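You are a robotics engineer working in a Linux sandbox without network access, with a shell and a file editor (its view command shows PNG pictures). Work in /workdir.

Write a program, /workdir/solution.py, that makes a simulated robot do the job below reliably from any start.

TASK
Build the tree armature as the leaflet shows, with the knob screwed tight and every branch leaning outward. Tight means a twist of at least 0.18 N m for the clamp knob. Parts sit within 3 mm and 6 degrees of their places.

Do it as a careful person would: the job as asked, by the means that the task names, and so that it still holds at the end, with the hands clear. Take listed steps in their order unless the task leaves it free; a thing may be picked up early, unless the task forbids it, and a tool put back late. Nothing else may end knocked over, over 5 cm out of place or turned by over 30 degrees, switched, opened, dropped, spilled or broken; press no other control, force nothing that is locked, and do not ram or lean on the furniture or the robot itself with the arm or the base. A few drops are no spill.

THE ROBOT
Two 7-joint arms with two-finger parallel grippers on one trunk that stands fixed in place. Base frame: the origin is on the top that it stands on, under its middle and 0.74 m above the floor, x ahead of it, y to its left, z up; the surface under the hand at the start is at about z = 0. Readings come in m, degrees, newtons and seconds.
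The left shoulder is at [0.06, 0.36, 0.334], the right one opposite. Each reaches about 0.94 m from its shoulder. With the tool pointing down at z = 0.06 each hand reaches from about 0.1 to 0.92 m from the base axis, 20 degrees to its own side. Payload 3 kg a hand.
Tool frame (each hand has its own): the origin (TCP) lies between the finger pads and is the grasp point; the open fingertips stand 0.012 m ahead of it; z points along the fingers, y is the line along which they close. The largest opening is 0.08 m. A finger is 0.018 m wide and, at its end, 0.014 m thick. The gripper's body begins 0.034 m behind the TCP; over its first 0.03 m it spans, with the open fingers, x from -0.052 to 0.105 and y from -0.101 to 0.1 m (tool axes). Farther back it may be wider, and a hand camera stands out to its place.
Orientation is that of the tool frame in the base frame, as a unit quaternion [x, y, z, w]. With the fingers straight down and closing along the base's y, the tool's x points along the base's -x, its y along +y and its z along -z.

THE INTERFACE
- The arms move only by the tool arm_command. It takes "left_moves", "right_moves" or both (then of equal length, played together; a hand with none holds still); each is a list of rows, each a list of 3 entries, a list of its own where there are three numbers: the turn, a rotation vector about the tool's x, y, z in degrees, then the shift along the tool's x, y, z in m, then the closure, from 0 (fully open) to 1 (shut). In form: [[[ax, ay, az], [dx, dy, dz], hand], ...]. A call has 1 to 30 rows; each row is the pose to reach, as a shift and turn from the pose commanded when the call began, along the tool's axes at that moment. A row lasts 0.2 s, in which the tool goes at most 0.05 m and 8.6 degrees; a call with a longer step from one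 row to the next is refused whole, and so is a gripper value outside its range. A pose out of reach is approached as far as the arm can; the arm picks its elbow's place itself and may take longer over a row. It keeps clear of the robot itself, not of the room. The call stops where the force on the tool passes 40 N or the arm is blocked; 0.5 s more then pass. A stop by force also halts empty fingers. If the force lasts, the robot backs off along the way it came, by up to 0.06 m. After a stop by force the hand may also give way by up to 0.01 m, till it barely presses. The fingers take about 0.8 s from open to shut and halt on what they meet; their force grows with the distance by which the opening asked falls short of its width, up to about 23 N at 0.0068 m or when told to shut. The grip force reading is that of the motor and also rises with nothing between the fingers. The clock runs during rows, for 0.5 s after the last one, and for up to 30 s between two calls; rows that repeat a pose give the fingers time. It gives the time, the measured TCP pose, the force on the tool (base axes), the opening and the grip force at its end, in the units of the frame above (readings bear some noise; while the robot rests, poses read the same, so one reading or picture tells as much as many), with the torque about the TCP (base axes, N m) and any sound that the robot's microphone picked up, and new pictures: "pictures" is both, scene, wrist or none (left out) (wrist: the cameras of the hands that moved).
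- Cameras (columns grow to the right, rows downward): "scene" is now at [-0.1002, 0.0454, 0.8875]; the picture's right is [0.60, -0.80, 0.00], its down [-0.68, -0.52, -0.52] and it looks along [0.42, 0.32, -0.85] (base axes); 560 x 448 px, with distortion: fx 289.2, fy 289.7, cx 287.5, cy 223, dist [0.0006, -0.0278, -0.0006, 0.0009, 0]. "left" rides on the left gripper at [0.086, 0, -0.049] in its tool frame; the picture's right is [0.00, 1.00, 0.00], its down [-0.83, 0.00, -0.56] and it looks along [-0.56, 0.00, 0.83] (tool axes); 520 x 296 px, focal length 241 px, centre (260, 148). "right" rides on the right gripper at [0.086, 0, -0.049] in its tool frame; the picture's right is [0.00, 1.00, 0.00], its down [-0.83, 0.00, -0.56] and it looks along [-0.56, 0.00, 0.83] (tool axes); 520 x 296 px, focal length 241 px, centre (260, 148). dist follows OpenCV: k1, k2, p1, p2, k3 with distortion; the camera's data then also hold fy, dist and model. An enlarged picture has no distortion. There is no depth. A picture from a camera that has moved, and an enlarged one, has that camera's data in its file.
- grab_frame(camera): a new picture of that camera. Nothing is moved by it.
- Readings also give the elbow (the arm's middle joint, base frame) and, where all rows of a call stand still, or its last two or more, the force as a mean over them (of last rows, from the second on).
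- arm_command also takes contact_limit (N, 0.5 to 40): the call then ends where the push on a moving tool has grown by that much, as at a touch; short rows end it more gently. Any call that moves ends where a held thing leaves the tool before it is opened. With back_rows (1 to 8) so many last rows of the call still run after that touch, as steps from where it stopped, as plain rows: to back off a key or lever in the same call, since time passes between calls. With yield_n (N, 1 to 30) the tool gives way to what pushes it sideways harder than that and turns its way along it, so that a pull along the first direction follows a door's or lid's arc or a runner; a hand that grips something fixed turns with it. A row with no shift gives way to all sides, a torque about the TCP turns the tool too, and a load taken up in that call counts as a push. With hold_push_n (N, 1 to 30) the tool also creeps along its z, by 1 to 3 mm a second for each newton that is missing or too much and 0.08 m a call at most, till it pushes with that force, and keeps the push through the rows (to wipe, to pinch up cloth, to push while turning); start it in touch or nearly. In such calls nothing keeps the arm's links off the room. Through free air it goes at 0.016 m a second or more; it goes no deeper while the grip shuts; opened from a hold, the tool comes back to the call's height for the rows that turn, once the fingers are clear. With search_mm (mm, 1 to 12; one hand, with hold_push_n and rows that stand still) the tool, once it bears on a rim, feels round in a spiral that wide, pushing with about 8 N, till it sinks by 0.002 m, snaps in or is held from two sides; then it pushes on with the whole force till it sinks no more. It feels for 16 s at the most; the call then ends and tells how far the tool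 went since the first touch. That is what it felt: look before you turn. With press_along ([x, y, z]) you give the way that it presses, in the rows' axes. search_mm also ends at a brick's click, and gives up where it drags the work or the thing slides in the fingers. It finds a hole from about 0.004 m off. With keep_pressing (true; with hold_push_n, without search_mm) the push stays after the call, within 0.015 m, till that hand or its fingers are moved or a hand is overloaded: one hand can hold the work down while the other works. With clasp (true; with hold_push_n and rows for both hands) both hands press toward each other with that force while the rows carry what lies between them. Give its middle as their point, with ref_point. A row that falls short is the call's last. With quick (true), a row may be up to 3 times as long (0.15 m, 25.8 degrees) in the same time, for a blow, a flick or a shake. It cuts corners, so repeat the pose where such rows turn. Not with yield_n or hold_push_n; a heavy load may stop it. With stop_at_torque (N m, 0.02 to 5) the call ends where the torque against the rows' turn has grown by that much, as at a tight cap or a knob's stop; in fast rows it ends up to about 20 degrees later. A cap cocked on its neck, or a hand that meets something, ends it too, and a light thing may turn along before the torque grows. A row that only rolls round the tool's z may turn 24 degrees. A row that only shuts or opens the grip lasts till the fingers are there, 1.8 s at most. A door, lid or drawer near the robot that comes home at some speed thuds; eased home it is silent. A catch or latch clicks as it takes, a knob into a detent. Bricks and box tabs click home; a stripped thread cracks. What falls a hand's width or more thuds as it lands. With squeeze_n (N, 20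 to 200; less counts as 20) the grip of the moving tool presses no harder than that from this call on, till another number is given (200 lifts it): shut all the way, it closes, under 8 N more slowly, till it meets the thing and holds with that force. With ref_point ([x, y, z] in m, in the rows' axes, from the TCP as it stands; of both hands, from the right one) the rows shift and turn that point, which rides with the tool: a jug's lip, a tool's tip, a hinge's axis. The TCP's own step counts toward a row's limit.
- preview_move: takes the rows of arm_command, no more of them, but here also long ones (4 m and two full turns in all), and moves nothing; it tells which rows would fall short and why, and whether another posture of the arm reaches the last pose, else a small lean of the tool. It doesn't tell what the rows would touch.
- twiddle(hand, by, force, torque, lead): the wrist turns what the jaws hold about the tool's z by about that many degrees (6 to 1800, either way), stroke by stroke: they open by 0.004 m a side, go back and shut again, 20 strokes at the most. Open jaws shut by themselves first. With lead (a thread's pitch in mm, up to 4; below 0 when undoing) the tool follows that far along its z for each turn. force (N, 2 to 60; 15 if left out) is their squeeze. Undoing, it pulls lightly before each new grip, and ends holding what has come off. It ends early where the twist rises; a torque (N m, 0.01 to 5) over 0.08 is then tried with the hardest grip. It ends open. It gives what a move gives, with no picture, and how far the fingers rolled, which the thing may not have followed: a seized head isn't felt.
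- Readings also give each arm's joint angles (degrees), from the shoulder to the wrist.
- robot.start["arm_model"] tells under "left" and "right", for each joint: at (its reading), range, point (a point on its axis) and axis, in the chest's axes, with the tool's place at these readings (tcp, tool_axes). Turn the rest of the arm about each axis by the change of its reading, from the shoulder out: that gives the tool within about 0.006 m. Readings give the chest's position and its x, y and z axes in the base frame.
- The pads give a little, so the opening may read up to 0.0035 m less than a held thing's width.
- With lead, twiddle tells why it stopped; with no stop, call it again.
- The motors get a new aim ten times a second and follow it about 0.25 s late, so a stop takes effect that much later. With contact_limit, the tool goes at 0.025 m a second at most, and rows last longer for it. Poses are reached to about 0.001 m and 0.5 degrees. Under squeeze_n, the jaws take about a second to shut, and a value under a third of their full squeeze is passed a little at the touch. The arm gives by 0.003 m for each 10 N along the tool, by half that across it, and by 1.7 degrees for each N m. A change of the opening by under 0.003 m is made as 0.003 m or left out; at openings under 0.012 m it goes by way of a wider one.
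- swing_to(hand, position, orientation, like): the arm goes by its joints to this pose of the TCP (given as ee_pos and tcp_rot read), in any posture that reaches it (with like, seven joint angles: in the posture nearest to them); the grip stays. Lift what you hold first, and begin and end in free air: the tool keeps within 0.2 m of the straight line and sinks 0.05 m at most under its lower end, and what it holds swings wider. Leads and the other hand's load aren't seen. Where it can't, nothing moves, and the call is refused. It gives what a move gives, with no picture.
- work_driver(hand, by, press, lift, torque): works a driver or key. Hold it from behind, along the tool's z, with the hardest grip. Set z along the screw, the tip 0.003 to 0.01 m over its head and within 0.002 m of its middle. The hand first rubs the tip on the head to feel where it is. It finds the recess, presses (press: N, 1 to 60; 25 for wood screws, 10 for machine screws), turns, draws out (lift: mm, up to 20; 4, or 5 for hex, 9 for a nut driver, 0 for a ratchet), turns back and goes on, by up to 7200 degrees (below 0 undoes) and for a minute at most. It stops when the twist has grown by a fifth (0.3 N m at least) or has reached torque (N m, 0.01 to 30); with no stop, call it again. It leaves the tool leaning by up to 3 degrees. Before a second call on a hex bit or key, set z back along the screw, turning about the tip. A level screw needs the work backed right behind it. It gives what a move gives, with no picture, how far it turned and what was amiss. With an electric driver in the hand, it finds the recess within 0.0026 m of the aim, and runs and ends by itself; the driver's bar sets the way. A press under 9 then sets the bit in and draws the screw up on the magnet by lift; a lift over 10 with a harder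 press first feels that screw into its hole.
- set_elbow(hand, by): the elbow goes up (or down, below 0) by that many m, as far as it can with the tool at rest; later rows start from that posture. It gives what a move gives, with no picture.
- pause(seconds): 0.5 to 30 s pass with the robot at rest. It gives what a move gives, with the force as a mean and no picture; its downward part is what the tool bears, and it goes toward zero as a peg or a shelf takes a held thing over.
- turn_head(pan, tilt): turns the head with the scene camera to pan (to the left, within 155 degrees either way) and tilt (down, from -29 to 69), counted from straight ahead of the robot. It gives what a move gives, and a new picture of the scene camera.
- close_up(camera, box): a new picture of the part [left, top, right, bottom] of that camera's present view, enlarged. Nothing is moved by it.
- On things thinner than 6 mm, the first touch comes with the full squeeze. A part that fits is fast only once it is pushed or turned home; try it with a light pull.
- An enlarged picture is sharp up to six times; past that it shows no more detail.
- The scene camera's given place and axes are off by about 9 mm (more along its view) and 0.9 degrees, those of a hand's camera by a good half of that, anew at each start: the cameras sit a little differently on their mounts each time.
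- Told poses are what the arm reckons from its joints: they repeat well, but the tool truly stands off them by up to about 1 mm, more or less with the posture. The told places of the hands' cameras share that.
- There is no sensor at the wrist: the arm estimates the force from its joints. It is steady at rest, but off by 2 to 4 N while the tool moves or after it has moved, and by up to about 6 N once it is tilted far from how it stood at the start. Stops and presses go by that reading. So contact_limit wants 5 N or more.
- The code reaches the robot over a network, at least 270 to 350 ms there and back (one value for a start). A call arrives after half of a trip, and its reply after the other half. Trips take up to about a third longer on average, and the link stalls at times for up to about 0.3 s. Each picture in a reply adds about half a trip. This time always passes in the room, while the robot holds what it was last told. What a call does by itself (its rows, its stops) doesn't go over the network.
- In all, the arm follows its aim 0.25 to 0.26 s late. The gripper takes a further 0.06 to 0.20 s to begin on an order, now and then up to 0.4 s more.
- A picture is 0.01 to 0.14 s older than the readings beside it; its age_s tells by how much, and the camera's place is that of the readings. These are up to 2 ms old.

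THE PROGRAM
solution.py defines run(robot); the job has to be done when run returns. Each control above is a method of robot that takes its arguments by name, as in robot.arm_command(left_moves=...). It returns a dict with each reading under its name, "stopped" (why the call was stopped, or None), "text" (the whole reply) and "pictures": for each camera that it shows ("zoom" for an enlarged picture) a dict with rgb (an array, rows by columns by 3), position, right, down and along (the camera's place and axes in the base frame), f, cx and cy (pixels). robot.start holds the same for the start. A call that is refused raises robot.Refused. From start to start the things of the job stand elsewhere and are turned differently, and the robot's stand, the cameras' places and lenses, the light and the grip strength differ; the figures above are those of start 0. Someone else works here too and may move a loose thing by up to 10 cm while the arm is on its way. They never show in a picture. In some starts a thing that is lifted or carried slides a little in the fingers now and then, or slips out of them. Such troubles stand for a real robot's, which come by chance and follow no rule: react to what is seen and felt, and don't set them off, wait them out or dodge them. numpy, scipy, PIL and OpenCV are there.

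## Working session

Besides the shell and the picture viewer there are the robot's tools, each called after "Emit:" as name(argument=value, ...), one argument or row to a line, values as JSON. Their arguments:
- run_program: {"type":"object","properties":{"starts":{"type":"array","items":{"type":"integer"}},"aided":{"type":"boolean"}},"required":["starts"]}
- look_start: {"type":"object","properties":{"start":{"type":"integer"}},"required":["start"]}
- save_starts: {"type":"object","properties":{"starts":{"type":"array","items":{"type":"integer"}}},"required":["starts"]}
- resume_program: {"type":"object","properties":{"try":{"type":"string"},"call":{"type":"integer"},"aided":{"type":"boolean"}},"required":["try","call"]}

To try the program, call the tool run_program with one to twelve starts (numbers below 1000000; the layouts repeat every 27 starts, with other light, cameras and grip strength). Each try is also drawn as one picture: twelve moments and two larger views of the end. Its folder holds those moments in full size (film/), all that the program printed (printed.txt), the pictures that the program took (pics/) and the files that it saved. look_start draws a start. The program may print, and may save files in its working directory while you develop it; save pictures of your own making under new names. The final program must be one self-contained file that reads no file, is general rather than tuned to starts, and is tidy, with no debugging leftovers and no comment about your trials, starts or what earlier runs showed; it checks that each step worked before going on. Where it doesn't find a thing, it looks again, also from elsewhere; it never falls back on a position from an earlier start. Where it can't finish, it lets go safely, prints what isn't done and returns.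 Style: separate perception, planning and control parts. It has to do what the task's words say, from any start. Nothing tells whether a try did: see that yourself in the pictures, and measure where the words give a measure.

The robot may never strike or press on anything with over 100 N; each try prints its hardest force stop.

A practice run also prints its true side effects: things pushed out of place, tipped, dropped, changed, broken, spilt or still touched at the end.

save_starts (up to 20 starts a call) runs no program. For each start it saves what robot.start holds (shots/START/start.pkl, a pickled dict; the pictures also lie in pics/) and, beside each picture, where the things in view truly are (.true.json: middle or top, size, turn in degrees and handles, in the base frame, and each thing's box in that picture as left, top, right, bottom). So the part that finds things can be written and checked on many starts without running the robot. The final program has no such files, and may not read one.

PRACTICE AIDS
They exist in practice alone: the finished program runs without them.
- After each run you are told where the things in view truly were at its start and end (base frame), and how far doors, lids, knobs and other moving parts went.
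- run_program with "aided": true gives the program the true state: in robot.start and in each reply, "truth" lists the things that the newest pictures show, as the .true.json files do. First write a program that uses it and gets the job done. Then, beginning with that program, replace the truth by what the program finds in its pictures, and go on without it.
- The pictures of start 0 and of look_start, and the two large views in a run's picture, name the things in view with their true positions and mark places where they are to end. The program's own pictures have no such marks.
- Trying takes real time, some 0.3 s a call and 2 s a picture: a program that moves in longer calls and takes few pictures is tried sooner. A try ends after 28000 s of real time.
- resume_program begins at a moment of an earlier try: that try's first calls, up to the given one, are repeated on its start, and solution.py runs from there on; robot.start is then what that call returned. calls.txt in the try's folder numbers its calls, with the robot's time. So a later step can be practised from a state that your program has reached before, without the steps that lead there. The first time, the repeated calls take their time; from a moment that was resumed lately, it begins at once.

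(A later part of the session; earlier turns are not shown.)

```bash
cd /workdir; ls runs/027_start24 runs/027_start24/pics | head -30; ls runs/027_start24/pics | wc -l; sed -n 1,260p runs/027_start24/calls.txt | cut -c1-110 | awk 'NR>40' | grep -v preview | head -80
```

```text
runs/027_start24:
calls.txt
film
film.png
pics
printed.txt
solution.py

runs/027_start24/pics:
000_left.json
000_left.png
000_right.json
000_right.png
000_scene.json
000_scene.png
012_zoom.json
012_zoom.png
018_zoom.json
018_zoom.png
024_zoom.json
024_zoom.png
035_zoom.json
035_zoom.png
041_zoom.json
041_zoom.png
047_zoom.json
047_zoom.png
053_zoom.json
053_zoom.png
061_zoom.json
984
41 65.5 s swing_to
43 68.3 s arm_command
44 68.6 s close_up
45 84.7 s arm_command
46 89.3 s swing_to
48 92.3 s arm_command
49 93.9 s arm_command
50 94.3 s close_up
51 100.7 s arm_command
52 105.1 s arm_command
53 107.0 s arm_command
54 108.8 s arm_command
55 111.9 s arm_command
56 115.4 s swing_to
58 118.5 s arm_command
59 123.0 s arm_command
60 124.6 s arm_command
61 126.5 s arm_command
62 132.8 s arm_command
63 136.1 s swing_to
65 139.1 s arm_command
66 140.6 s arm_command
67 140.9 s close_up
68 144.2 s arm_command
69 148.6 s arm_command
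70 150.4 s arm_command
71 152.3 s arm_command
72 155.2 s arm_command
73 159.0 s swing_to
75 161.6 s arm_command
76 163.2 s arm_command
77 165.1 s arm_command
78 167.1 s arm_command
79 169.3 s swing_to
81 171.1 s arm_command
82 171.5 s close_up
83 173.1 s arm_command
84 176.1 s swing_to
86 178.7 s arm_command
87 179.0 s close_up
88 181.7 s arm_command
89 187.1 s swing_to
91 189.0 s arm_command
92 189.4 s close_up
93 199.3 s arm_command
94 200.9 s swing_to
96 203.5 s arm_command
97 203.8 s close_up
98 217.2 s arm_command
99 220.4 s swing_to
101 223.2 s arm_command
102 224.8 s arm_command
103 225.2 s close_up
104 227.7 s arm_command
105 232.2 s arm_command
106 234.1 s arm_command
107 242.5 s arm_command
108 245.1 s arm_command
109 246.9 s arm_command
110 247.3 s close_up
111 250.4 s arm_command
112 254.4 s swing_to
114 256.9 s arm_command
115 258.6 s arm_command
116 259.0 s close_up
117 259.5 s close_up
118 261.4 s arm_command
119 265.9 s arm_command
120 267.7 s arm_command
121 269.6 s arm_command
122 272.3 s arm_command
123 276.4 s swing_to
125 279.4 s arm_command
126 279.8 s close_up
127 280.3 s close_up
128 281.9 s arm_command
129 285.3 s arm_command
130 286.9 s arm_command
131 288.7 s arm_command
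132 289.0 s close_up
```

View /workdir/runs/027_start24/film.png

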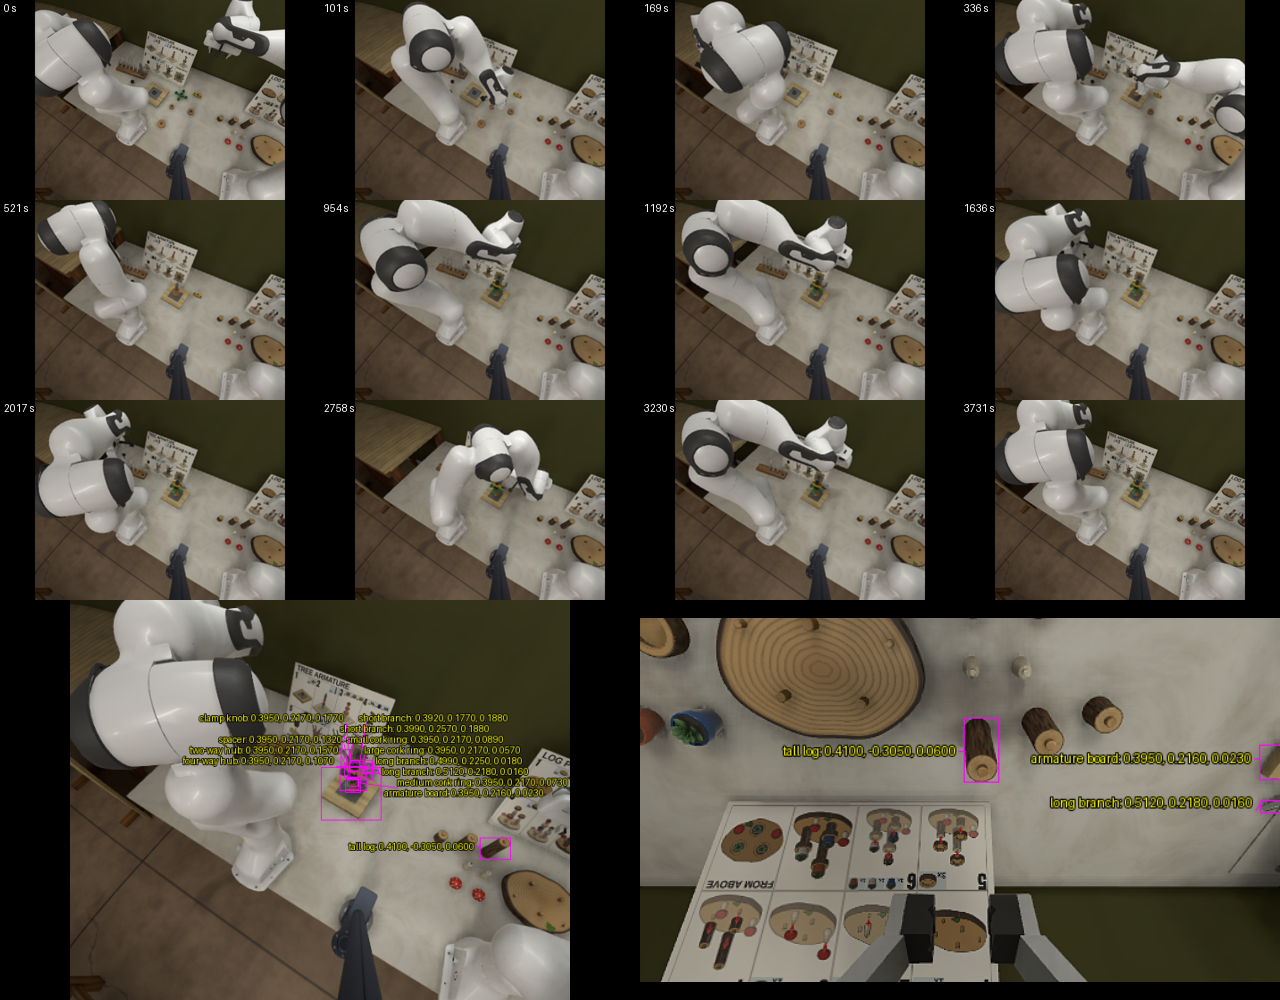

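```bash
cd /workdir; ls; ls runs | tail -20; diff -rq src tmp/src_027; wc -l solution.py; cat runs/027_start24/printed.txt; ls runs/027_start24/pics | head -150 | tr '\n' ' '
```

```text
dev
pics
runs
shots
solution.py
src
start0
tmp
026_start189
026_start190
026_start191
026_start192
026_start193
026_start194
026_start195
026_start196
027_start14
027_start15
027_start16
027_start17
027_start18
027_start19
027_start20
027_start21
027_start22
027_start23
027_start24
027_start25
2166 solution.py
Trying again: the four-way hub has slipped out of the left hand
Trying again: the long branch is out of reach
Trying again: the long branch is out of reach
Trying again: the long branch is out of reach
Trying again: the long branch is out of reach
Trying again: the long branch is out of reach
Trying again: the long branch is out of reach
Leaving a branch for now: the long branch is out of reach
Trying again: the long branch does not go on
Trying again: the long branch does not go on
Trying again: the long branch does not go on
Trying again: the long branch does not go on
Trying again: the long branch does not go on
Trying again: the long branch does not go on
Leaving a branch for now: the long branch does not go on
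Trying again: the long branch is out of reach
Trying again: the grip missed the long branch
Trying again: the long branch is out of reach
Trying again: the grip missed the long branch
Trying again: the long branch is out of reach
Trying again: the grip missed the long branch
Leaving a branch for now: the grip missed the long branch
Trying again: the long branch is out of reach
Trying again: the long branch is out of reach
Trying again: the long branch is out of reach
Trying again: the grip missed the long branch
Leaving a branch for now: not found: long branch
Trying again: not found: long branch
Leaving a branch for now: not found: long branch
Trying again: not found: long branch
Leaving a branch for now: not found: long branch
Trying again: not found: long branch
Leaving a branch for now: not found: long branch
Trying again: not found: long branch
Leaving a branch for now: not found: long branch
Not done: fit the long branch, fit the long branch, fit the long branch, fit the long branch
000_left.json 000_left.png 000_right.json 000_right.png 000_scene.json 000_scene.png 012_zoom.json 012_zoom.png 018_zoom.json 018_zoom.png 024_zoom.json 024_zoom.png 035_zoom.json 035_zoom.png 041_zoom.json 041_zoom.png 047_zoom.json 047_zoom.png 053_zoom.json 053_zoom.png 061_zoom.json 061_zoom.png 084_zoom.json 084_zoom.png 1000_zoom.json 1000_zoom.png 1006_zoom.json 1006_zoom.png 1007_zoom.json 1007_zoom.png 1008_zoom.json 1008_zoom.png 1024_zoom.json 1024_zoom.png 1029_zoom.json 1029_zoom.png 102_zoom.json 102_zoom.png 1034_zoom.json 1034_zoom.png 1041_zoom.json 1041_zoom.png 1050_zoom.json 1050_zoom.png 1051_zoom.json 1051_zoom.png 1052_zoom.json 1052_zoom.png 1058_zoom.json 1058_zoom.png 1059_zoom.json 1059_zoom.png 1060_zoom.json 1060_zoom.png 1066_zoom.json 1066_zoom.png 1067_zoom.json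 1067_zoom.png 1068_zoom.json 1068_zoom.png 1074_zoom.json 1074_zoom.png 1075_zoom.json 1075_zoom.png 1076_zoom.json 1076_zoom.png 1082_zoom.json 1082_zoom.png 1083_zoom.json 1083_zoom.png 1084_zoom.json 1084_zoom.png 108_zoom.json 108_zoom.png 1090_zoom.json 1090_zoom.png 1091_zoom.json 1091_zoom.png 1092_zoom.json 1092_zoom.png 1098_zoom.json 1098_zoom.png 1099_zoom.json 1099_zoom.png 1100_zoom.json 1100_zoom.png 1107_zoom.json 1107_zoom.png 1108_zoom.json 1108_zoom.png 1109_zoom.json 1109_zoom.png 1115_zoom.json 1115_zoom.png 1116_zoom.json 1116_zoom.png 1117_zoom.json 1117_zoom.png 1123_zoom.json 1123_zoom.png 1124_zoom.json 1124_zoom.png 1125_zoom.json 1125_zoom.png 1131_zoom.json 1131_zoom.png 1132_zoom.json 1132_zoom.png 1133_zoom.json 1133_zoom.png 1139_zoom.json 1139_zoom.png 1140_zoom.json 1140_zoom.png 1141_zoom.json 1141_zoom.png 114_zoom.json 114_zoom.png 1157_zoom.json 1157_zoom.png 1162_zoom.json 1162_zoom.png 1167_zoom.json 1167_zoom.png 1173_zoom.json 1173_zoom.png 1183_zoom.json 1183_zoom.png 1184_zoom.json 1184_zoom.png 1185_zoom.json 1185_zoom.png 1191_zoom.json 1191_zoom.png 1192_zoom.json 1192_zoom.png 1193_zoom.json 1193_zoom.png 1199_zoom.json 1199_zoom.png 1200_zoom.json 1200_zoom.png 1201_zoom.json 1201_zoom.png 1207_zoom.json 1207_zoom.png 1208_zoom.json 1208_zoom.png 1209_zoom.json 1209_zoom.png 
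```

```bash
cd /workdir; sed -n 60,135p runs/027_start24/calls.txt | cut -c1-220
```

```text
60 124.6 s arm_command
61 126.5 s arm_command
62 132.8 s arm_command
63 136.1 s swing_to
64 136.4 s preview_move
65 139.1 s arm_command
66 140.6 s arm_command
67 140.9 s close_up
68 144.2 s arm_command
69 148.6 s arm_command
70 150.4 s arm_command
71 152.3 s arm_command
72 155.2 s arm_command
73 159.0 s swing_to
74 159.2 s preview_move
75 161.6 s arm_command
76 163.2 s arm_command
77 165.1 s arm_command
78 167.1 s arm_command
79 169.3 s swing_to
80 169.6 s preview_move
81 171.1 s arm_command
82 171.5 s close_up
83 173.1 s arm_command
84 176.1 s swing_to
85 176.4 s preview_move
86 178.7 s arm_command
87 179.0 s close_up
88 181.7 s arm_command
89 187.1 s swing_to
90 187.5 s preview_move
91 189.0 s arm_command
92 189.4 s close_up
93 199.3 s arm_command
94 200.9 s swing_to
95 201.2 s preview_move
96 203.5 s arm_command
97 203.8 s close_up
98 217.2 s arm_command
99 220.4 s swing_to
100 220.7 s preview_move
101 223.2 s arm_command
102 224.8 s arm_command
103 225.2 s close_up
104 227.7 s arm_command
105 232.2 s arm_command
106 234.1 s arm_command
107 242.5 s arm_command
108 245.1 s arm_command
109 246.9 s arm_command
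110 247.3 s close_up
111 250.4 s arm_command
112 254.4 s swing_to
113 254.8 s preview_move
114 256.9 s arm_command
115 258.6 s arm_command
116 259.0 s close_up
117 259.5 s close_up
118 261.4 s arm_command
119 265.9 s arm_command
120 267.7 s arm_command
121 269.6 s arm_command
122 272.3 s arm_command
123 276.4 s swing_to
124 276.8 s preview_move
125 279.4 s arm_command
126 279.8 s close_up
127 280.3 s close_up
128 281.9 s arm_command
129 285.3 s arm_command
130 286.9 s arm_command
131 288.7 s arm_command
132 289.0 s close_up
133 289.6 s close_up
134 293.5 s arm_command
135 296.5 s swing_to
```

```bash
cd /workdir; ls runs/027_start24/pics/*.png | xargs -n1 basename | sort -n | head -70 | tr '\n' ' '; cat > tmp/sheet.py <<'E'
import sys
from PIL import Image, ImageDraw
d=sys.argv[1]; names=sys.argv[3:]
W,H=520,330
cols=3
rows=(len(names)+cols-1)//cols
S=Image.new('RGB',(W*cols,H*rows))
for i,n in enumerate(names):
    im=Image.open(f'{d}/pics/{n}.png').convert('RGB'); im.thumbnail((W,H))
    ImageDraw.Draw(im).text((4,4),n,fill=(255,0,0))
    S.paste(im,((i%cols)*W,(i//cols)*H))
S.save(sys.argv[2])
E
L=$(ls runs/027_start24/pics/*.png | xargs -n1 basename | sort -n | sed 's/.png//' | awk -F_ '$1>=53 && $1<=140' | head -12); python3 tmp/sheet.py runs/027_start24 tmp/s24a.png $L
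```

```text
000_left.png 000_right.png 000_scene.png 012_zoom.png 018_zoom.png 024_zoom.png 035_zoom.png 041_zoom.png 047_zoom.png 053_zoom.png 061_zoom.png 084_zoom.png 102_zoom.png 108_zoom.png 114_zoom.png 120_zoom.png 127_zoom.png 136_zoom.png 143_zoom.png 144_zoom.png 154_zoom.png 155_zoom.png 161_zoom.png 162_zoom.png 173_zoom.png 183_zoom.png 184_zoom.png 185_zoom.png 191_zoom.png 192_zoom.png 198_zoom.png 209_zoom.png 210_zoom.png 211_zoom.png 216_zoom.png 217_zoom.png 228_zoom.png 232_zoom.png 242_zoom.png 243_zoom.png 244_zoom.png 249_zoom.png 251_zoom.png 257_zoom.png 263_zoom.png 268_zoom.png 273_zoom.png 279_zoom.png 286_zoom.png 295_zoom.png 297_zoom.png 298_zoom.png 303_zoom.png 304_zoom.png 310_zoom.png 320_zoom.png 321_zoom.png 322_zoom.png 327_zoom.png 328_zoom.png 335_zoom.png 344_zoom.png 345_zoom.png 346_zoom.png 351_zoom.png 352_zoom.png 359_zoom.png 368_zoom.png 369_zoom.png 370_zoom.png 
```

View /workdir/tmp/s24a.png

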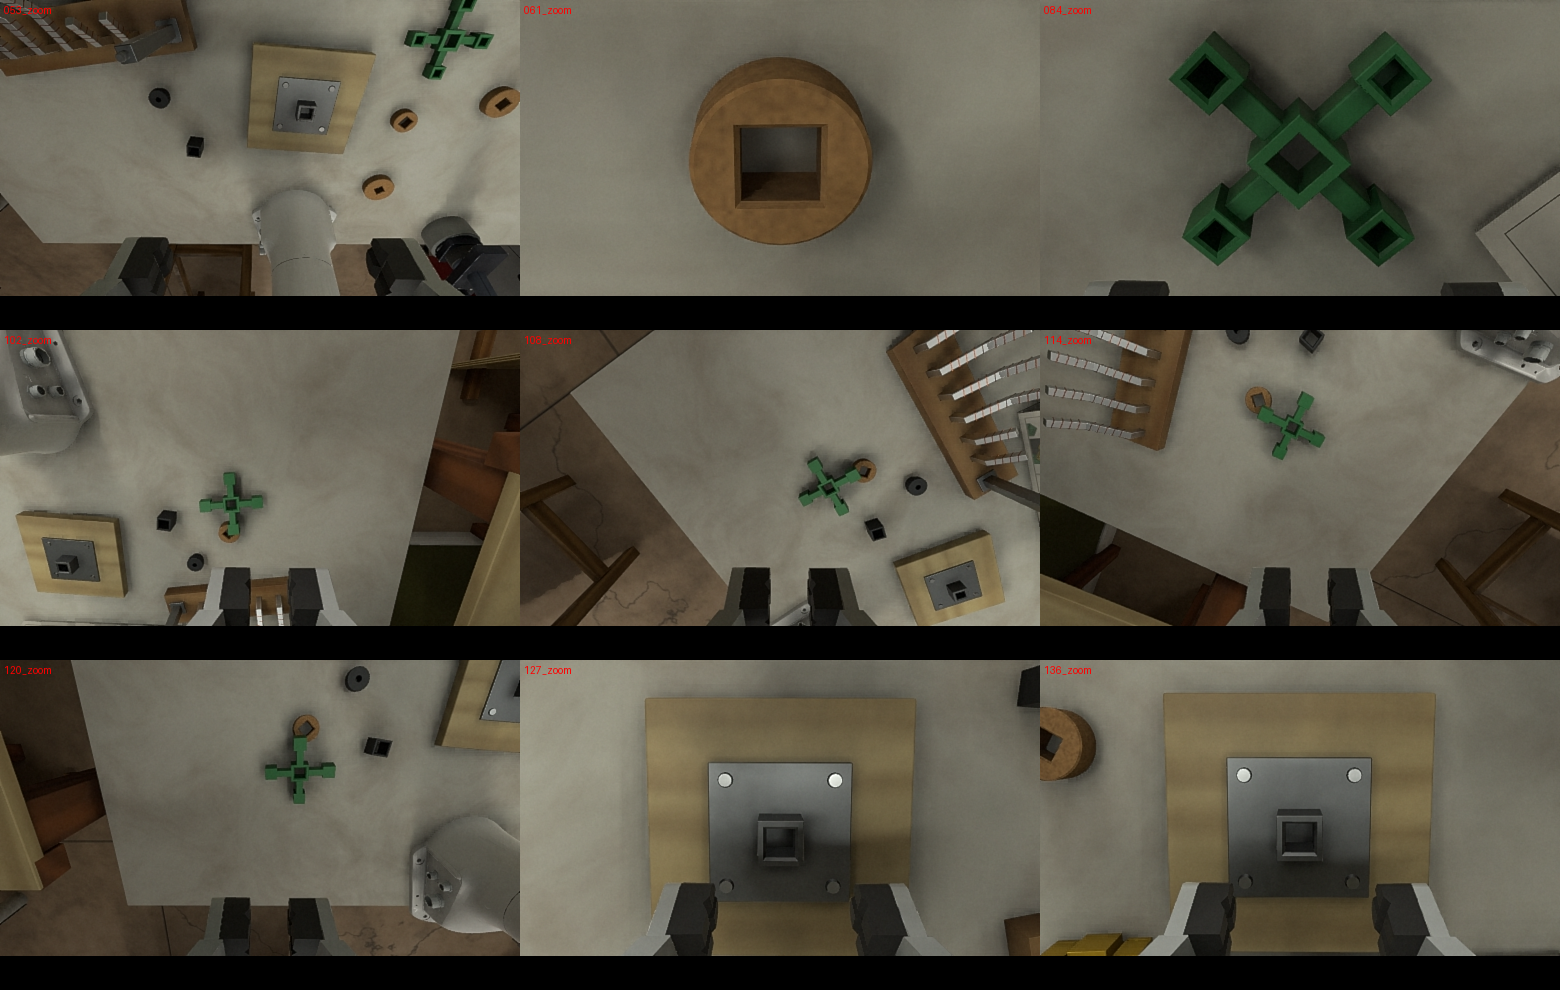

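```bash
cd /workdir; L=$(ls runs/027_start24/pics/*.png | xargs -n1 basename | sort -n | sed 's/.png//' | awk -F_ '$1>=250 && $1<=470' | head -48); python3 - <<E
import sys
from PIL import Image, ImageDraw
names="""$L""".split()
W,H=260,150
cols=6
rows=(len(names)+cols-1)//cols
S=Image.new('RGB',(W*cols,H*rows))
for i,n in enumerate(names):
    im=Image.open(f'runs/027_start24/pics/{n}.png').convert('RGB'); im.thumbnail((W,H))
    ImageDraw.Draw(im).text((4,4),n,fill=(255,0,0))
    S.paste(im,((i%cols)*W,(i//cols)*H))
S.save('tmp/s24b.png')
E
```

```text
(no output)
```

View /workdir/tmp/s24b.png

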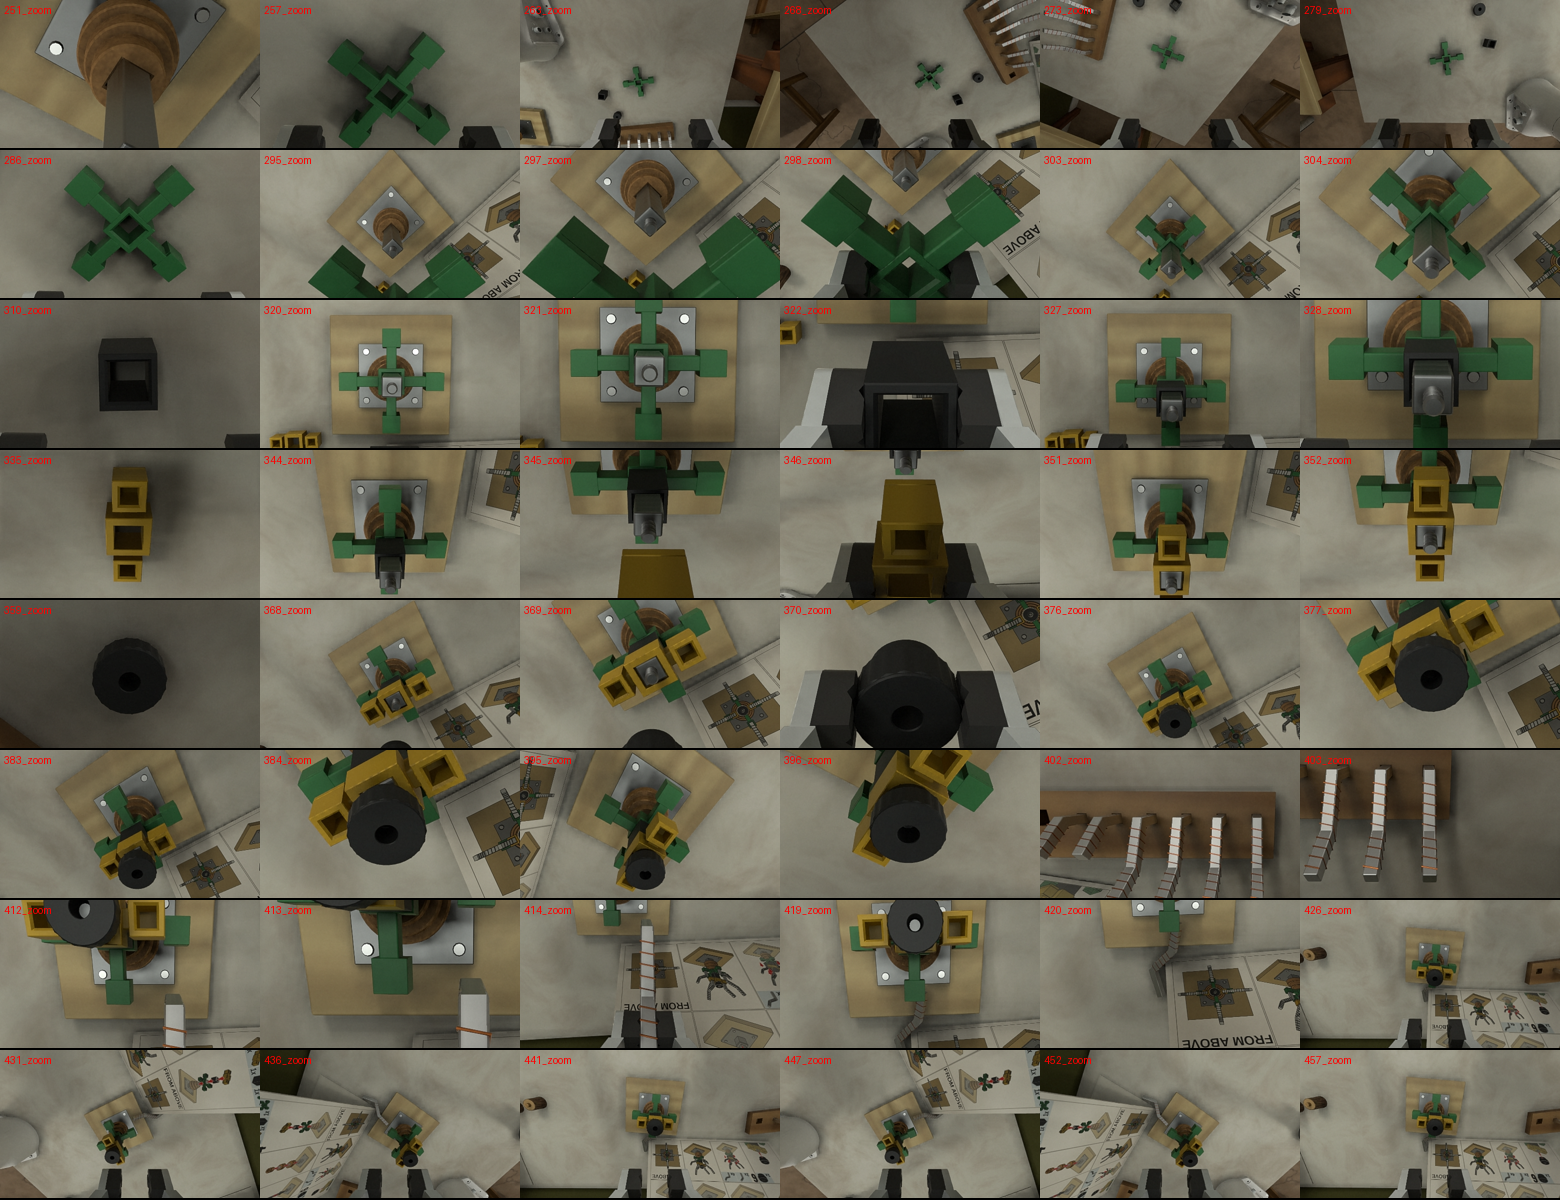

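```bash
cd /workdir; cat src/a_geometry.py src/b_models.py
```

```text
"""Builds the tree armature: post, rings, hubs, spacer, knob and branches.

Lengths are in mm and poses are 4 x 4 matrices in the base frame. The file has
six parts: geometry, models, perception, planning, control and the job itself.
"""
import functools
import itertools

import cv2
import numpy as np
from scipy.spatial.transform import Rotation

X, Y, Z = np.eye(3)


# ------------------------------------------------------------------ geometry

def first(pair):
    return pair[0]


def frame(position=(0, 0, 0), rotation=np.eye(3)):
    pose = np.zeros(np.shape(position)[:-1] + (4, 4)) + np.eye(4)
    pose[..., :3, :3], pose[..., :3, 3] = rotation, position
    return pose


def shift(x=0.0, y=0.0, z=0.0):
    return frame((x, y, z))


def turn(axis, degrees):
    return frame(rotation=spin(axis, np.radians(degrees)))


def spin(axis, angle):
    """Rotation matrices about one axis, for one angle or an array of them (radians)."""
    cross = np.cross(np.eye(3), axis)
    angle = np.asarray(angle)[..., None, None]
    return np.eye(3) + np.sin(angle) * cross + (1 - np.cos(angle)) * (cross @ cross)


def inverse(pose):
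    return np.linalg.inv(pose)


def apply(pose, points):
    return np.asarray(points) @ pose[:3, :3].T + pose[:3, 3]


def unit(vectors):
    return vectors / np.maximum(np.linalg.norm(vectors, axis=-1, keepdims=True), 1e-9)


def nudge(step):
    """The pose change for a shift (mm) and a rotation vector (degrees), or for several such rows."""
    return frame(step[..., :3], Rotation.from_rotvec(step[..., 3:], degrees=True).as_matrix())


def difference(start, goal):
    """Shift and rotation vector that lead from one pose to another, in the first one's axes."""
    change = inverse(start) @ goal
    return np.r_[change[:3, 3], Rotation.from_matrix(change[:3, :3]).as_rotvec(degrees=True)]


def between(start, goal, share):
    """The pose at a share of the straight way from one pose to another, or the poses at several shares."""
    return start @ nudge(np.multiply.outer(share, difference(start, goal)))


def distance(a, b):
    return np.linalg.norm(a[:3, 3] - b[:3, 3])


def raised(pose, height):
    return shift(z=height) @ pose


def heading(pose):
    return np.degrees(np.arctan2(pose[1, 0], pose[0, 0]))


def lean(pose):
    return np.degrees(np.arccos(np.clip(pose[2, 2], -1, 1)))


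def pointing_down(x, y, z, yaw):
    """A tool pose with the fingers down and the camera towards the given direction."""
    return shift(x, y, z) @ turn(Z, yaw) @ turn(X, 180)


# -------------------------------------------------------------------- models

def rectangle(length, width):
    return np.array([(1, 1), (-1, 1), (-1, -1), (1, -1)]) * (length / 2, width / 2)


def circle(diameter, count=36):
    angles = np.arange(count) * 2 * np.pi / count
    return np.c_[np.cos(angles), np.sin(angles)] * diameter / 2


def level(outline, z):
    return np.c_[outline, np.full(len(outline), z)]


class Shape:
    """Convex solids, and sample points along the edges that a camera can see.

    A row of `samples` holds a point, the edge's direction, the normals of the two faces
    that meet there and the point at which its visibility is tested. A smooth edge lies
    on a round wall and shows only where it is the outline. Each counts up to a range.
    """

    def __init__(self, spacing=2.5):
        self.spacing, self.range = spacing, np.inf
        self.samples, self.smooth, self.ranges = np.zeros((0, 5, 3)), np.zeros(0, bool), np.zeros(0)
        self.planes, self.first_planes, self.solids = np.zeros((0, 4)), [], []
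        self.corners, self.middle, self.radius = np.zeros((0, 3)), np.zeros(3), 0.0

    def edge(self, a, b, one, other, smooth=False, offset=0):
        count = max(1, round(np.linalg.norm(b - a) / self.spacing) - 1)
        points = np.linspace(a, b, count + 2)[1:-1]
        rows = np.stack(np.broadcast_arrays(points, unit(b - a), one, other, points + offset), 1)
        self.samples = np.concatenate([self.samples, rows])
        self.smooth, self.ranges = np.r_[self.smooth, [smooth] * count], np.r_[self.ranges, [self.range] * count]

    def prism(self, outline, low, high, place=np.eye(4), edges=('foot', 'wall', 'top'), solid=True):
        foot, top = apply(place, level(outline, low)), apply(place, level(outline, high))
        up = place[:3, 2]
        walls = unit(np.cross(np.roll(foot, -1, 0) - foot, up))
        for i in range(len(outline)):
            if 'foot' in edges:
                self.edge(foot[i - 1], foot[i], walls[i - 1], -up)
            if 'top' in edges:
                self.edge(top[i - 1], top[i], walls[i - 1], up)
            if 'wall' in edges:
                self.edge(foot[i], top[i], walls[i - 1], walls[i], smooth=len(outline) > 8)
        if solid:
            self.solid(foot, top)
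        return self

    def solid(self, foot, top):
        up = unit(top[0] - foot[0])
        normals = np.vstack([unit(np.cross(np.roll(foot, -1, 0) - foot, up)), up, -up])
        self.first_planes.append(len(self.planes))
        self.planes = np.vstack([self.planes, np.c_[normals, (normals * np.vstack([foot, top[0], foot[0]])).sum(1)]])
        self.solids.append(np.vstack([foot, top]))
        self.corners = np.vstack(self.solids)
        self.middle = (self.corners.min(0) + self.corners.max(0)) / 2
        self.radius = np.linalg.norm(self.corners - self.middle, axis=1).max()

    def join(self, other, place):
        samples = other.samples @ place[:3, :3].T
        samples[:, ::4] += place[:3, 3]
        self.samples = np.concatenate([self.samples, samples])
        self.smooth, self.ranges = np.r_[self.smooth, other.smooth], np.r_[self.ranges, other.ranges]
        for corners in other.solids:
            self.solid(*np.split(apply(place, corners), 2))

    def hole(self, mouth, z, bore=None, depth=0.0, up=Z):
        """The rim of a hole in the face at height z and, below it, the end of its chamfer."""
        rim = level(mouth, z)
        for i in range(len(rim)):
            self.edge(rim[i - 1], rim[i], up, up)
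            if bore is not None:
                inner = level(bore, z - depth * up[2])
                self.edge(inner[i - 1], inner[i], up, up, offset=depth * up)
        return self

    def socket(self, outer, mouth, bore, low, high, at=(0, 0)):
        self.prism(rectangle(outer, outer) + at, low, high)
        return self.hole(rectangle(mouth, mouth) + at, high, rectangle(bore, bore) + at, (mouth - bore) / 2)

    def gap(self, points):
        """About how far points lie outside the nearest solid."""
        heights = points @ self.planes[:, :3].T - self.planes[:, 3]
        return np.maximum.reduceat(heights, self.first_planes, axis=1).min(1)

    def hides(self, points, eye):
        """Which points are hidden from the eye by one of the solids."""
        inside = self.planes[:, 3] - 0.15 - points @ self.planes[:, :3].T
        slope = unit(eye - points) @ self.planes[:, :3].T
        reach = inside / np.where(np.abs(slope) < 1e-9, 1e-9, slope)
        enter = np.maximum.reduceat(np.where(slope < 0, reach, -np.inf), self.first_planes, axis=1)
        leave = np.minimum.reduceat(np.where(slope < 0, np.inf, reach), self.first_planes, axis=1)
        ahead = enter < np.linalg.norm(eye - points, axis=1)[:, None]
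        return ((enter < leave) & (leave > 0.3) & ahead).any(1)

    def shown_to(self, eye):
        """Which of the edge samples an eye can see."""
        points, _, one, other, probes = np.moveaxis(self.samples, 1, 0)
        facing = [((eye - points) * normal).sum(1) > 0 for normal in (one, other)]
        shown = np.where(self.smooth, facing[0] != facing[1], facing[0] | facing[1])
        shown &= np.linalg.norm(eye - points, axis=1) < self.ranges
        shown[shown] = ~self.hides(probes[shown], eye)
        return shown


class Kind:
    """A sort of thing: its shape, how it is spotted from above and how it is gripped.

    `inside` and `outside` are points that do and don't show its colour. It looks the same
    after a turn by `symmetry` degrees. `rests` are the turns in which it lies after a fall.
    """

    def __init__(self, shape, colour=None, inside=(), outside=(), symmetry=360, grips=(), rests=(np.eye(4),)):
        self.shape, self.colour, self.symmetry, self.grips = shape, colour, symmetry, grips
        self.inside, self.outside = np.array(inside, float), np.array(outside, float)
        self.rests = [raised(rest, -apply(rest, shape.corners)[:, 2].min(initial=0)) for rest in rests]

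    def resting(self, pose):
        """The pose of resting on the table that is nearest to a pose."""
        rests = [rest @ turn(Z, angle) for rest in self.rests for angle in range(0, 360, self.symmetry)]
        rest = max(rests, key=lambda rest: rest[2, :3] @ pose[2, :3])
        rest = turn(Z, heading(pose @ inverse(rest))) @ rest
        return shift(*(apply(pose, self.shape.middle) - apply(rest, self.shape.middle))[:2]) @ rest

    def settled(self, pose, tolerance=4):
        """The pose made exact if it is about one of resting on the table, else None."""
        rest, corners = self.resting(pose), self.shape.corners
        return rest if np.abs(apply(pose, corners) - apply(rest, corners)).max() < tolerance else None


def opening_for(width):
    return min(2 * width, width + 18, 80)


class Grip:
    """A tool pose in a thing's frame, the thing's width there, a price for choosing it
    and the jaws' opening round it. Caught askew, the thing may be wider by `spread`."""

    def __init__(self, pose, width, cost=0.0, opening=None, spread=0.0):
        self.pose, self.width, self.cost, self.spread = pose, width, cost, spread
        self.opening = opening or opening_for(width)

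    def variant(self, tilt, narrow):
        """The grip leaning about its closing line, with the fingertips no deeper than before."""
        lift = 12 * np.cos(np.radians(tilt)) + 9 * abs(np.sin(np.radians(tilt))) - 12
        cost = self.cost + (tilt / 22) ** 2 + (tilt < 0) + 2 * narrow
        opening = self.width + self.spread + 7 if narrow else self.opening
        return Grip(self.pose @ shift(z=-lift) @ turn(Y, tilt), self.width, cost, opening, self.spread)


def grips_round(z, width, step, start=0, cost=0.0):
    return [Grip(pointing_down(0, 0, z, yaw), width, cost) for yaw in range(start, 360, step)]


def side_grips(place, width, cost=0.0):
    """Grips for a square rod that has fallen over, from each of its sides."""
    return [Grip(place @ turn(Z, side) @ frame((0, 14 + extra - width / 2, 0), np.c_[-Z, X, -Y]),
                 width, 3.5 + cost + extra, width + 13) for side in range(0, 360, 90) for extra in (0, 2)]


def square_ring(side):
    corners = rectangle(side, side)
    return np.vstack([corners, (corners + np.roll(corners, 1, 0)) / 2])


def make_board():
    shape = Shape(7).prism(rectangle(169.4, 169.4), 0, 20).prism(rectangle(90, 90), 20, 24, edges=('top',))
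    shape.spacing = 2.5
    shape.socket(25.6, 19.6, 16.3, 24, 45)
    inside = np.vstack([square_ring(110), square_ring(155)])
    outside = np.vstack([square_ring(70), square_ring(205)])
    return Kind(shape, 'wood', level(inside, 20), level(outside, 20), 90, grips_round(44, 25.6, 90))


def make_post():
    square = rectangle(15.7, 15.7)
    shape = Shape().prism(square, 0, 20.2).prism(rectangle(28, 28), 20.2, 24.2)
    shape.prism(circle(8, 12), 141.2, 152.8, edges=('wall', 'top'))
    shape.prism(square, 24.2, 141.2, edges=('top',))
    shape.spacing = 5
    shape.prism(square, 24.2, 141.2, edges=('wall',), solid=False)
    grips = grips_round(125, 16, 90)
    for z, cost in ((105, 0), (125, 1), (65, 2)):
        grips += side_grips(shift(z=z), 16, cost)
    return Kind(shape, 'grey', np.outer(range(5, 140, 10), Z), symmetry=90, grips=grips, rests=[turn(Y, 93)])


def make_ring(diameter):
    shape = Shape().prism(circle(diameter), 1, 15, edges=('foot', 'wall')).hole(circle(diameter - 2), 16)
    shape.spacing = 1.5
    shape.hole(rectangle(19.2, 19.2), 16, rectangle(16.6, 16.6), 1.3)
    inside, outside = circle(diameter - 7, 16), np.vstack([circle(diameter + 10, 16), circle(4, 6)])
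    return Kind(shape, 'brown', level(inside, 16), level(outside, 16), 90, grips_round(17, diameter, 30))


def make_hub(colour, count, radius, grips):
    shape = Shape().socket(26, 19.2, 16.6, 0, 20)
    inside = [square_ring(22)]
    for at in circle(2 * radius, count):
        shape.socket(18, 12.5, 10, 0, 20, at)
        arm = rectangle(radius - 22, 10) + (radius / 2 + 2, 0)
        shape.prism(arm, 0, 13.5, turn(Z, np.degrees(np.arctan2(at[1], at[0]))), ('top',) if count > 2 else ())
        inside += [square_ring(14) + at, [at * 0.55]]
    inside = np.vstack(inside)
    around = np.vstack([circle(size, 24) for size in (44, 64, 84, 2 * radius + 36)])
    outside = around[np.abs(shape.gap(level(around, 10)) - 12) < 6]
    return Kind(shape, colour, level(inside, 18), level(outside, 18), 360 // count, grips)


def make_spacer():
    shape = Shape().socket(24, 19.2, 16.6, 0, 30)
    shape.hole(rectangle(19.2, 19.2), 0, rectangle(16.6, 16.6), 1.3, -Z)
    inside = np.vstack([square_ring(18), square_ring(8)])
    grips = grips_round(24, 24, 90) + side_grips(shift(z=20), 24)
    return Kind(shape, 'dark', level(inside, 26), level(circle(46, 16), 26), 90, grips, [np.eye(4), turn(Y, 90)])


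def make_knob():
    shape = Shape().prism(circle(22.5, 24), 0, 8, edges=('foot', 'wall')).prism(circle(30), 8, 20)
    shape.hole(circle(8, 16), 20).hole(circle(10.4, 20), 0, up=-Z)
    inside = np.vstack([circle(23, 12), circle(10, 4)])
    grips = grips_round(19, 30, 30) + [Grip(shift(z=4) @ turn(Z, yaw), 30) for yaw in range(0, 360, 60)]
    for roll in range(0, 90, 15):
        grips += side_grips(shift(z=14) @ turn(Z, roll), 30)
    rests = [np.eye(4), turn(Y, 90), turn(Y, 180)]
    return Kind(shape, 'dark', level(inside, 16), level(circle(44, 16), 16), 15, grips, rests)


def make_branch(pieces, holds):
    """A square rod that bends towards +x; a piece is its length and its angle from upright.

    Standing, it is gripped from above at a hold (x, z and the camera's side); lying, from the side that is up.
    """
    shape, start, inside = Shape(), np.zeros(3), []
    grips = [Grip(pointing_down(x, 0, z, yaw), 9, 0 if yaw else 2) for x, z, yaw in holds]
    for i, (length, angle) in enumerate(pieces):
        place = frame(start) @ turn(Y, angle)
        shape.spacing = 1.3
        shape.prism(rectangle(9, 9), 0, length, place, ('foot',) * (i == 0) + ('top',) * (i == len(pieces) - 1))
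        shape.spacing = 3
        shape.prism(rectangle(9, 9), 0, length, place, ('wall',), solid=False)
        start = apply(place, length * Z)
        inside += [apply(place, share * length * Z) for share in (0.1, 0.3, 0.5, 0.7, 0.9)]
        grips += side_grips(place @ shift(z=length - 17), 9, 0 if i else 2)
    shape.spacing, shape.range = 1, 170
    shape.prism(rectangle(9, 9), 0, 1, edges=('foot',), solid=False)
    return Kind(shape, 'grey', inside, grips=grips, rests=[turn(X, 90), turn(X, -90)])


def make_holder():
    shape = Shape(7).prism(rectangle(280, 73), 0, 22)
    shape.spacing, shape.range = 2.5, 250
    for slot in SLOTS:
        shape.hole(rectangle(10.4, 10.4) + slot[:2, 3], 22)
    along = np.arange(-130, 131, 20)
    inside = [(u, v) for u in along for v in (-28, 28)]
    outside = [(u, v) for u in along for v in (-50, 50)] + [(u, v) for u in (-152, 152) for v in range(-25, 26, 10)]
    return Kind(shape, 'brown', level(inside, 22), level(outside, 22), 180)


def make_leaflet():
    """A sheet on a stand, facing -y. It is spotted by the boards that are printed on it."""
    sheet = shift(y=-96.5) @ turn(X, 63)
    shape = Shape(5)
    side = np.array([(-96.5, 0), (96.5, 0), (96.5, 200), (40, 268)])
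    shape.prism(side, -210, 210, frame(rotation=np.c_[Y, Z, X]), edges=())
    shape.prism(rectangle(420, 297) + (0, 148.5), -1, 0, sheet, ('top',), solid=False)
    for patch in ([(112, 29), (188, 29), (188, 106), (112, 106)], [(5, 44), (59, 20), (97, 52), (48, 73)],
                  [(-198, 191), (-143, 169), (-102, 200), (-158, 222)]):
        shape.prism(np.array(patch), -1, 0, sheet, ('top',), solid=False)
    inside = {40: (-160, -70, -28, 25, 78, 122, 178), 92: (122, 135, 165, 178), 174: (-75, -22, 22, 78, 124, 172)}
    outside = {40: (-105, -3, 103, 198), 92: (-180, -120, -95, -5, 10, 95, 198), 174: (-195, -102, 0, 103, 195)}
    inside, outside = (apply(sheet, [(u, v, 0) for v in rows for u in rows[v]]) for rows in (inside, outside))
    return Kind(shape, 'wood', inside, outside)


def make_fingers(opening):
    """The two fingers in the tool's frame, a little oversize."""
    shape = Shape()
    for side in (1, -1):
        for width, thick, out, low, high in ((20, 16, 7.5, -13, 13), (24, 20, 16, -36, -10)):
            shape.prism(rectangle(width, thick) + (0, side * (opening / 2 + out)), low, high, edges=())
    return shape


SLOTS = [shift(x, -8.5, 5) for x in range(-120, 71, 38)]
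BOARD, HOLDER, LEAFLET, POST = make_board(), make_holder(), make_leaflet(), make_post()
RINGS = [make_ring(diameter) for diameter in (58, 48, 38)]
FOUR_WAY_HUB = make_hub('green', 4, 43, grips_round(18, 36.5, 90, 45))
TWO_WAY_HUB = make_hub('yellow', 2, 26, grips_round(18, 26, 180) + grips_round(18, 70, 180, 90, cost=2))
SPACER, KNOB = make_spacer(), make_knob()
LONG_BRANCH = make_branch([(43, 0), (45.5, 58), (39, 29)], holds=[(12, 50, 0), (49, 86, 180)])
SHORT_BRANCH = make_branch([(43, 0), (40.4, 40)], holds=[(10, 55, 0), (12, 57.5, 180)])
END_FOR_END = shift(z=43) @ turn(Y, 40) @ turn(X, 180) @ shift(z=-43)


class Thing:
    """One thing. It rides with its carrier, if it has one. Its pose is None while unknown.

    `local` is its pose on the carrier, and `seat` the one in which it was put there. `missed_at`
    are the poses in which it was missed since it was last gripped, `likely` those in which it
    may end if it slips, and `views` the pictures in which it was found again.
    """

    def __init__(self, name, kind, carrier=None, local=None):
        self.name, self.kind, self.shape = name, kind, kind.shape
        self.carrier, self.local, self.seat = carrier, local, local
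        self.missed_at, self.likely, self.views = [], [], []

    @property
    def pose(self):
        if self.carrier is None:
            return self.local
        return None if self.carrier.pose is None else self.carrier.pose @ self.local

    @pose.setter
    def pose(self, pose):
        self.local = pose if self.carrier is None else inverse(self.carrier.pose) @ pose

    @property
    def middle(self):
        return apply(self.pose, self.shape.middle)

    @property
    def corners(self):
        return apply(self.pose, self.shape.corners)

    @property
    def root(self):
        """The thing on the table that this one stands on, or itself."""
        return self.carrier.root if isinstance(self.carrier, Thing) else self

    def rides_on(self, other):
        return self is other or (isinstance(self.carrier, Thing) and self.carrier.rides_on(other))

    def put(self, carrier, seat):
        self.carrier, self.local, self.seat = carrier, seat, seat

    def hand_to(self, carrier):
        self.put(carrier, inverse(carrier.pose) @ self.pose)

    def lose(self):
        if self.pose is not None:
            self.missed_at.append(self.pose)
            self.put(None, None)

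    def gap(self, points):
        return self.shape.gap(apply(inverse(self.pose), points))
```

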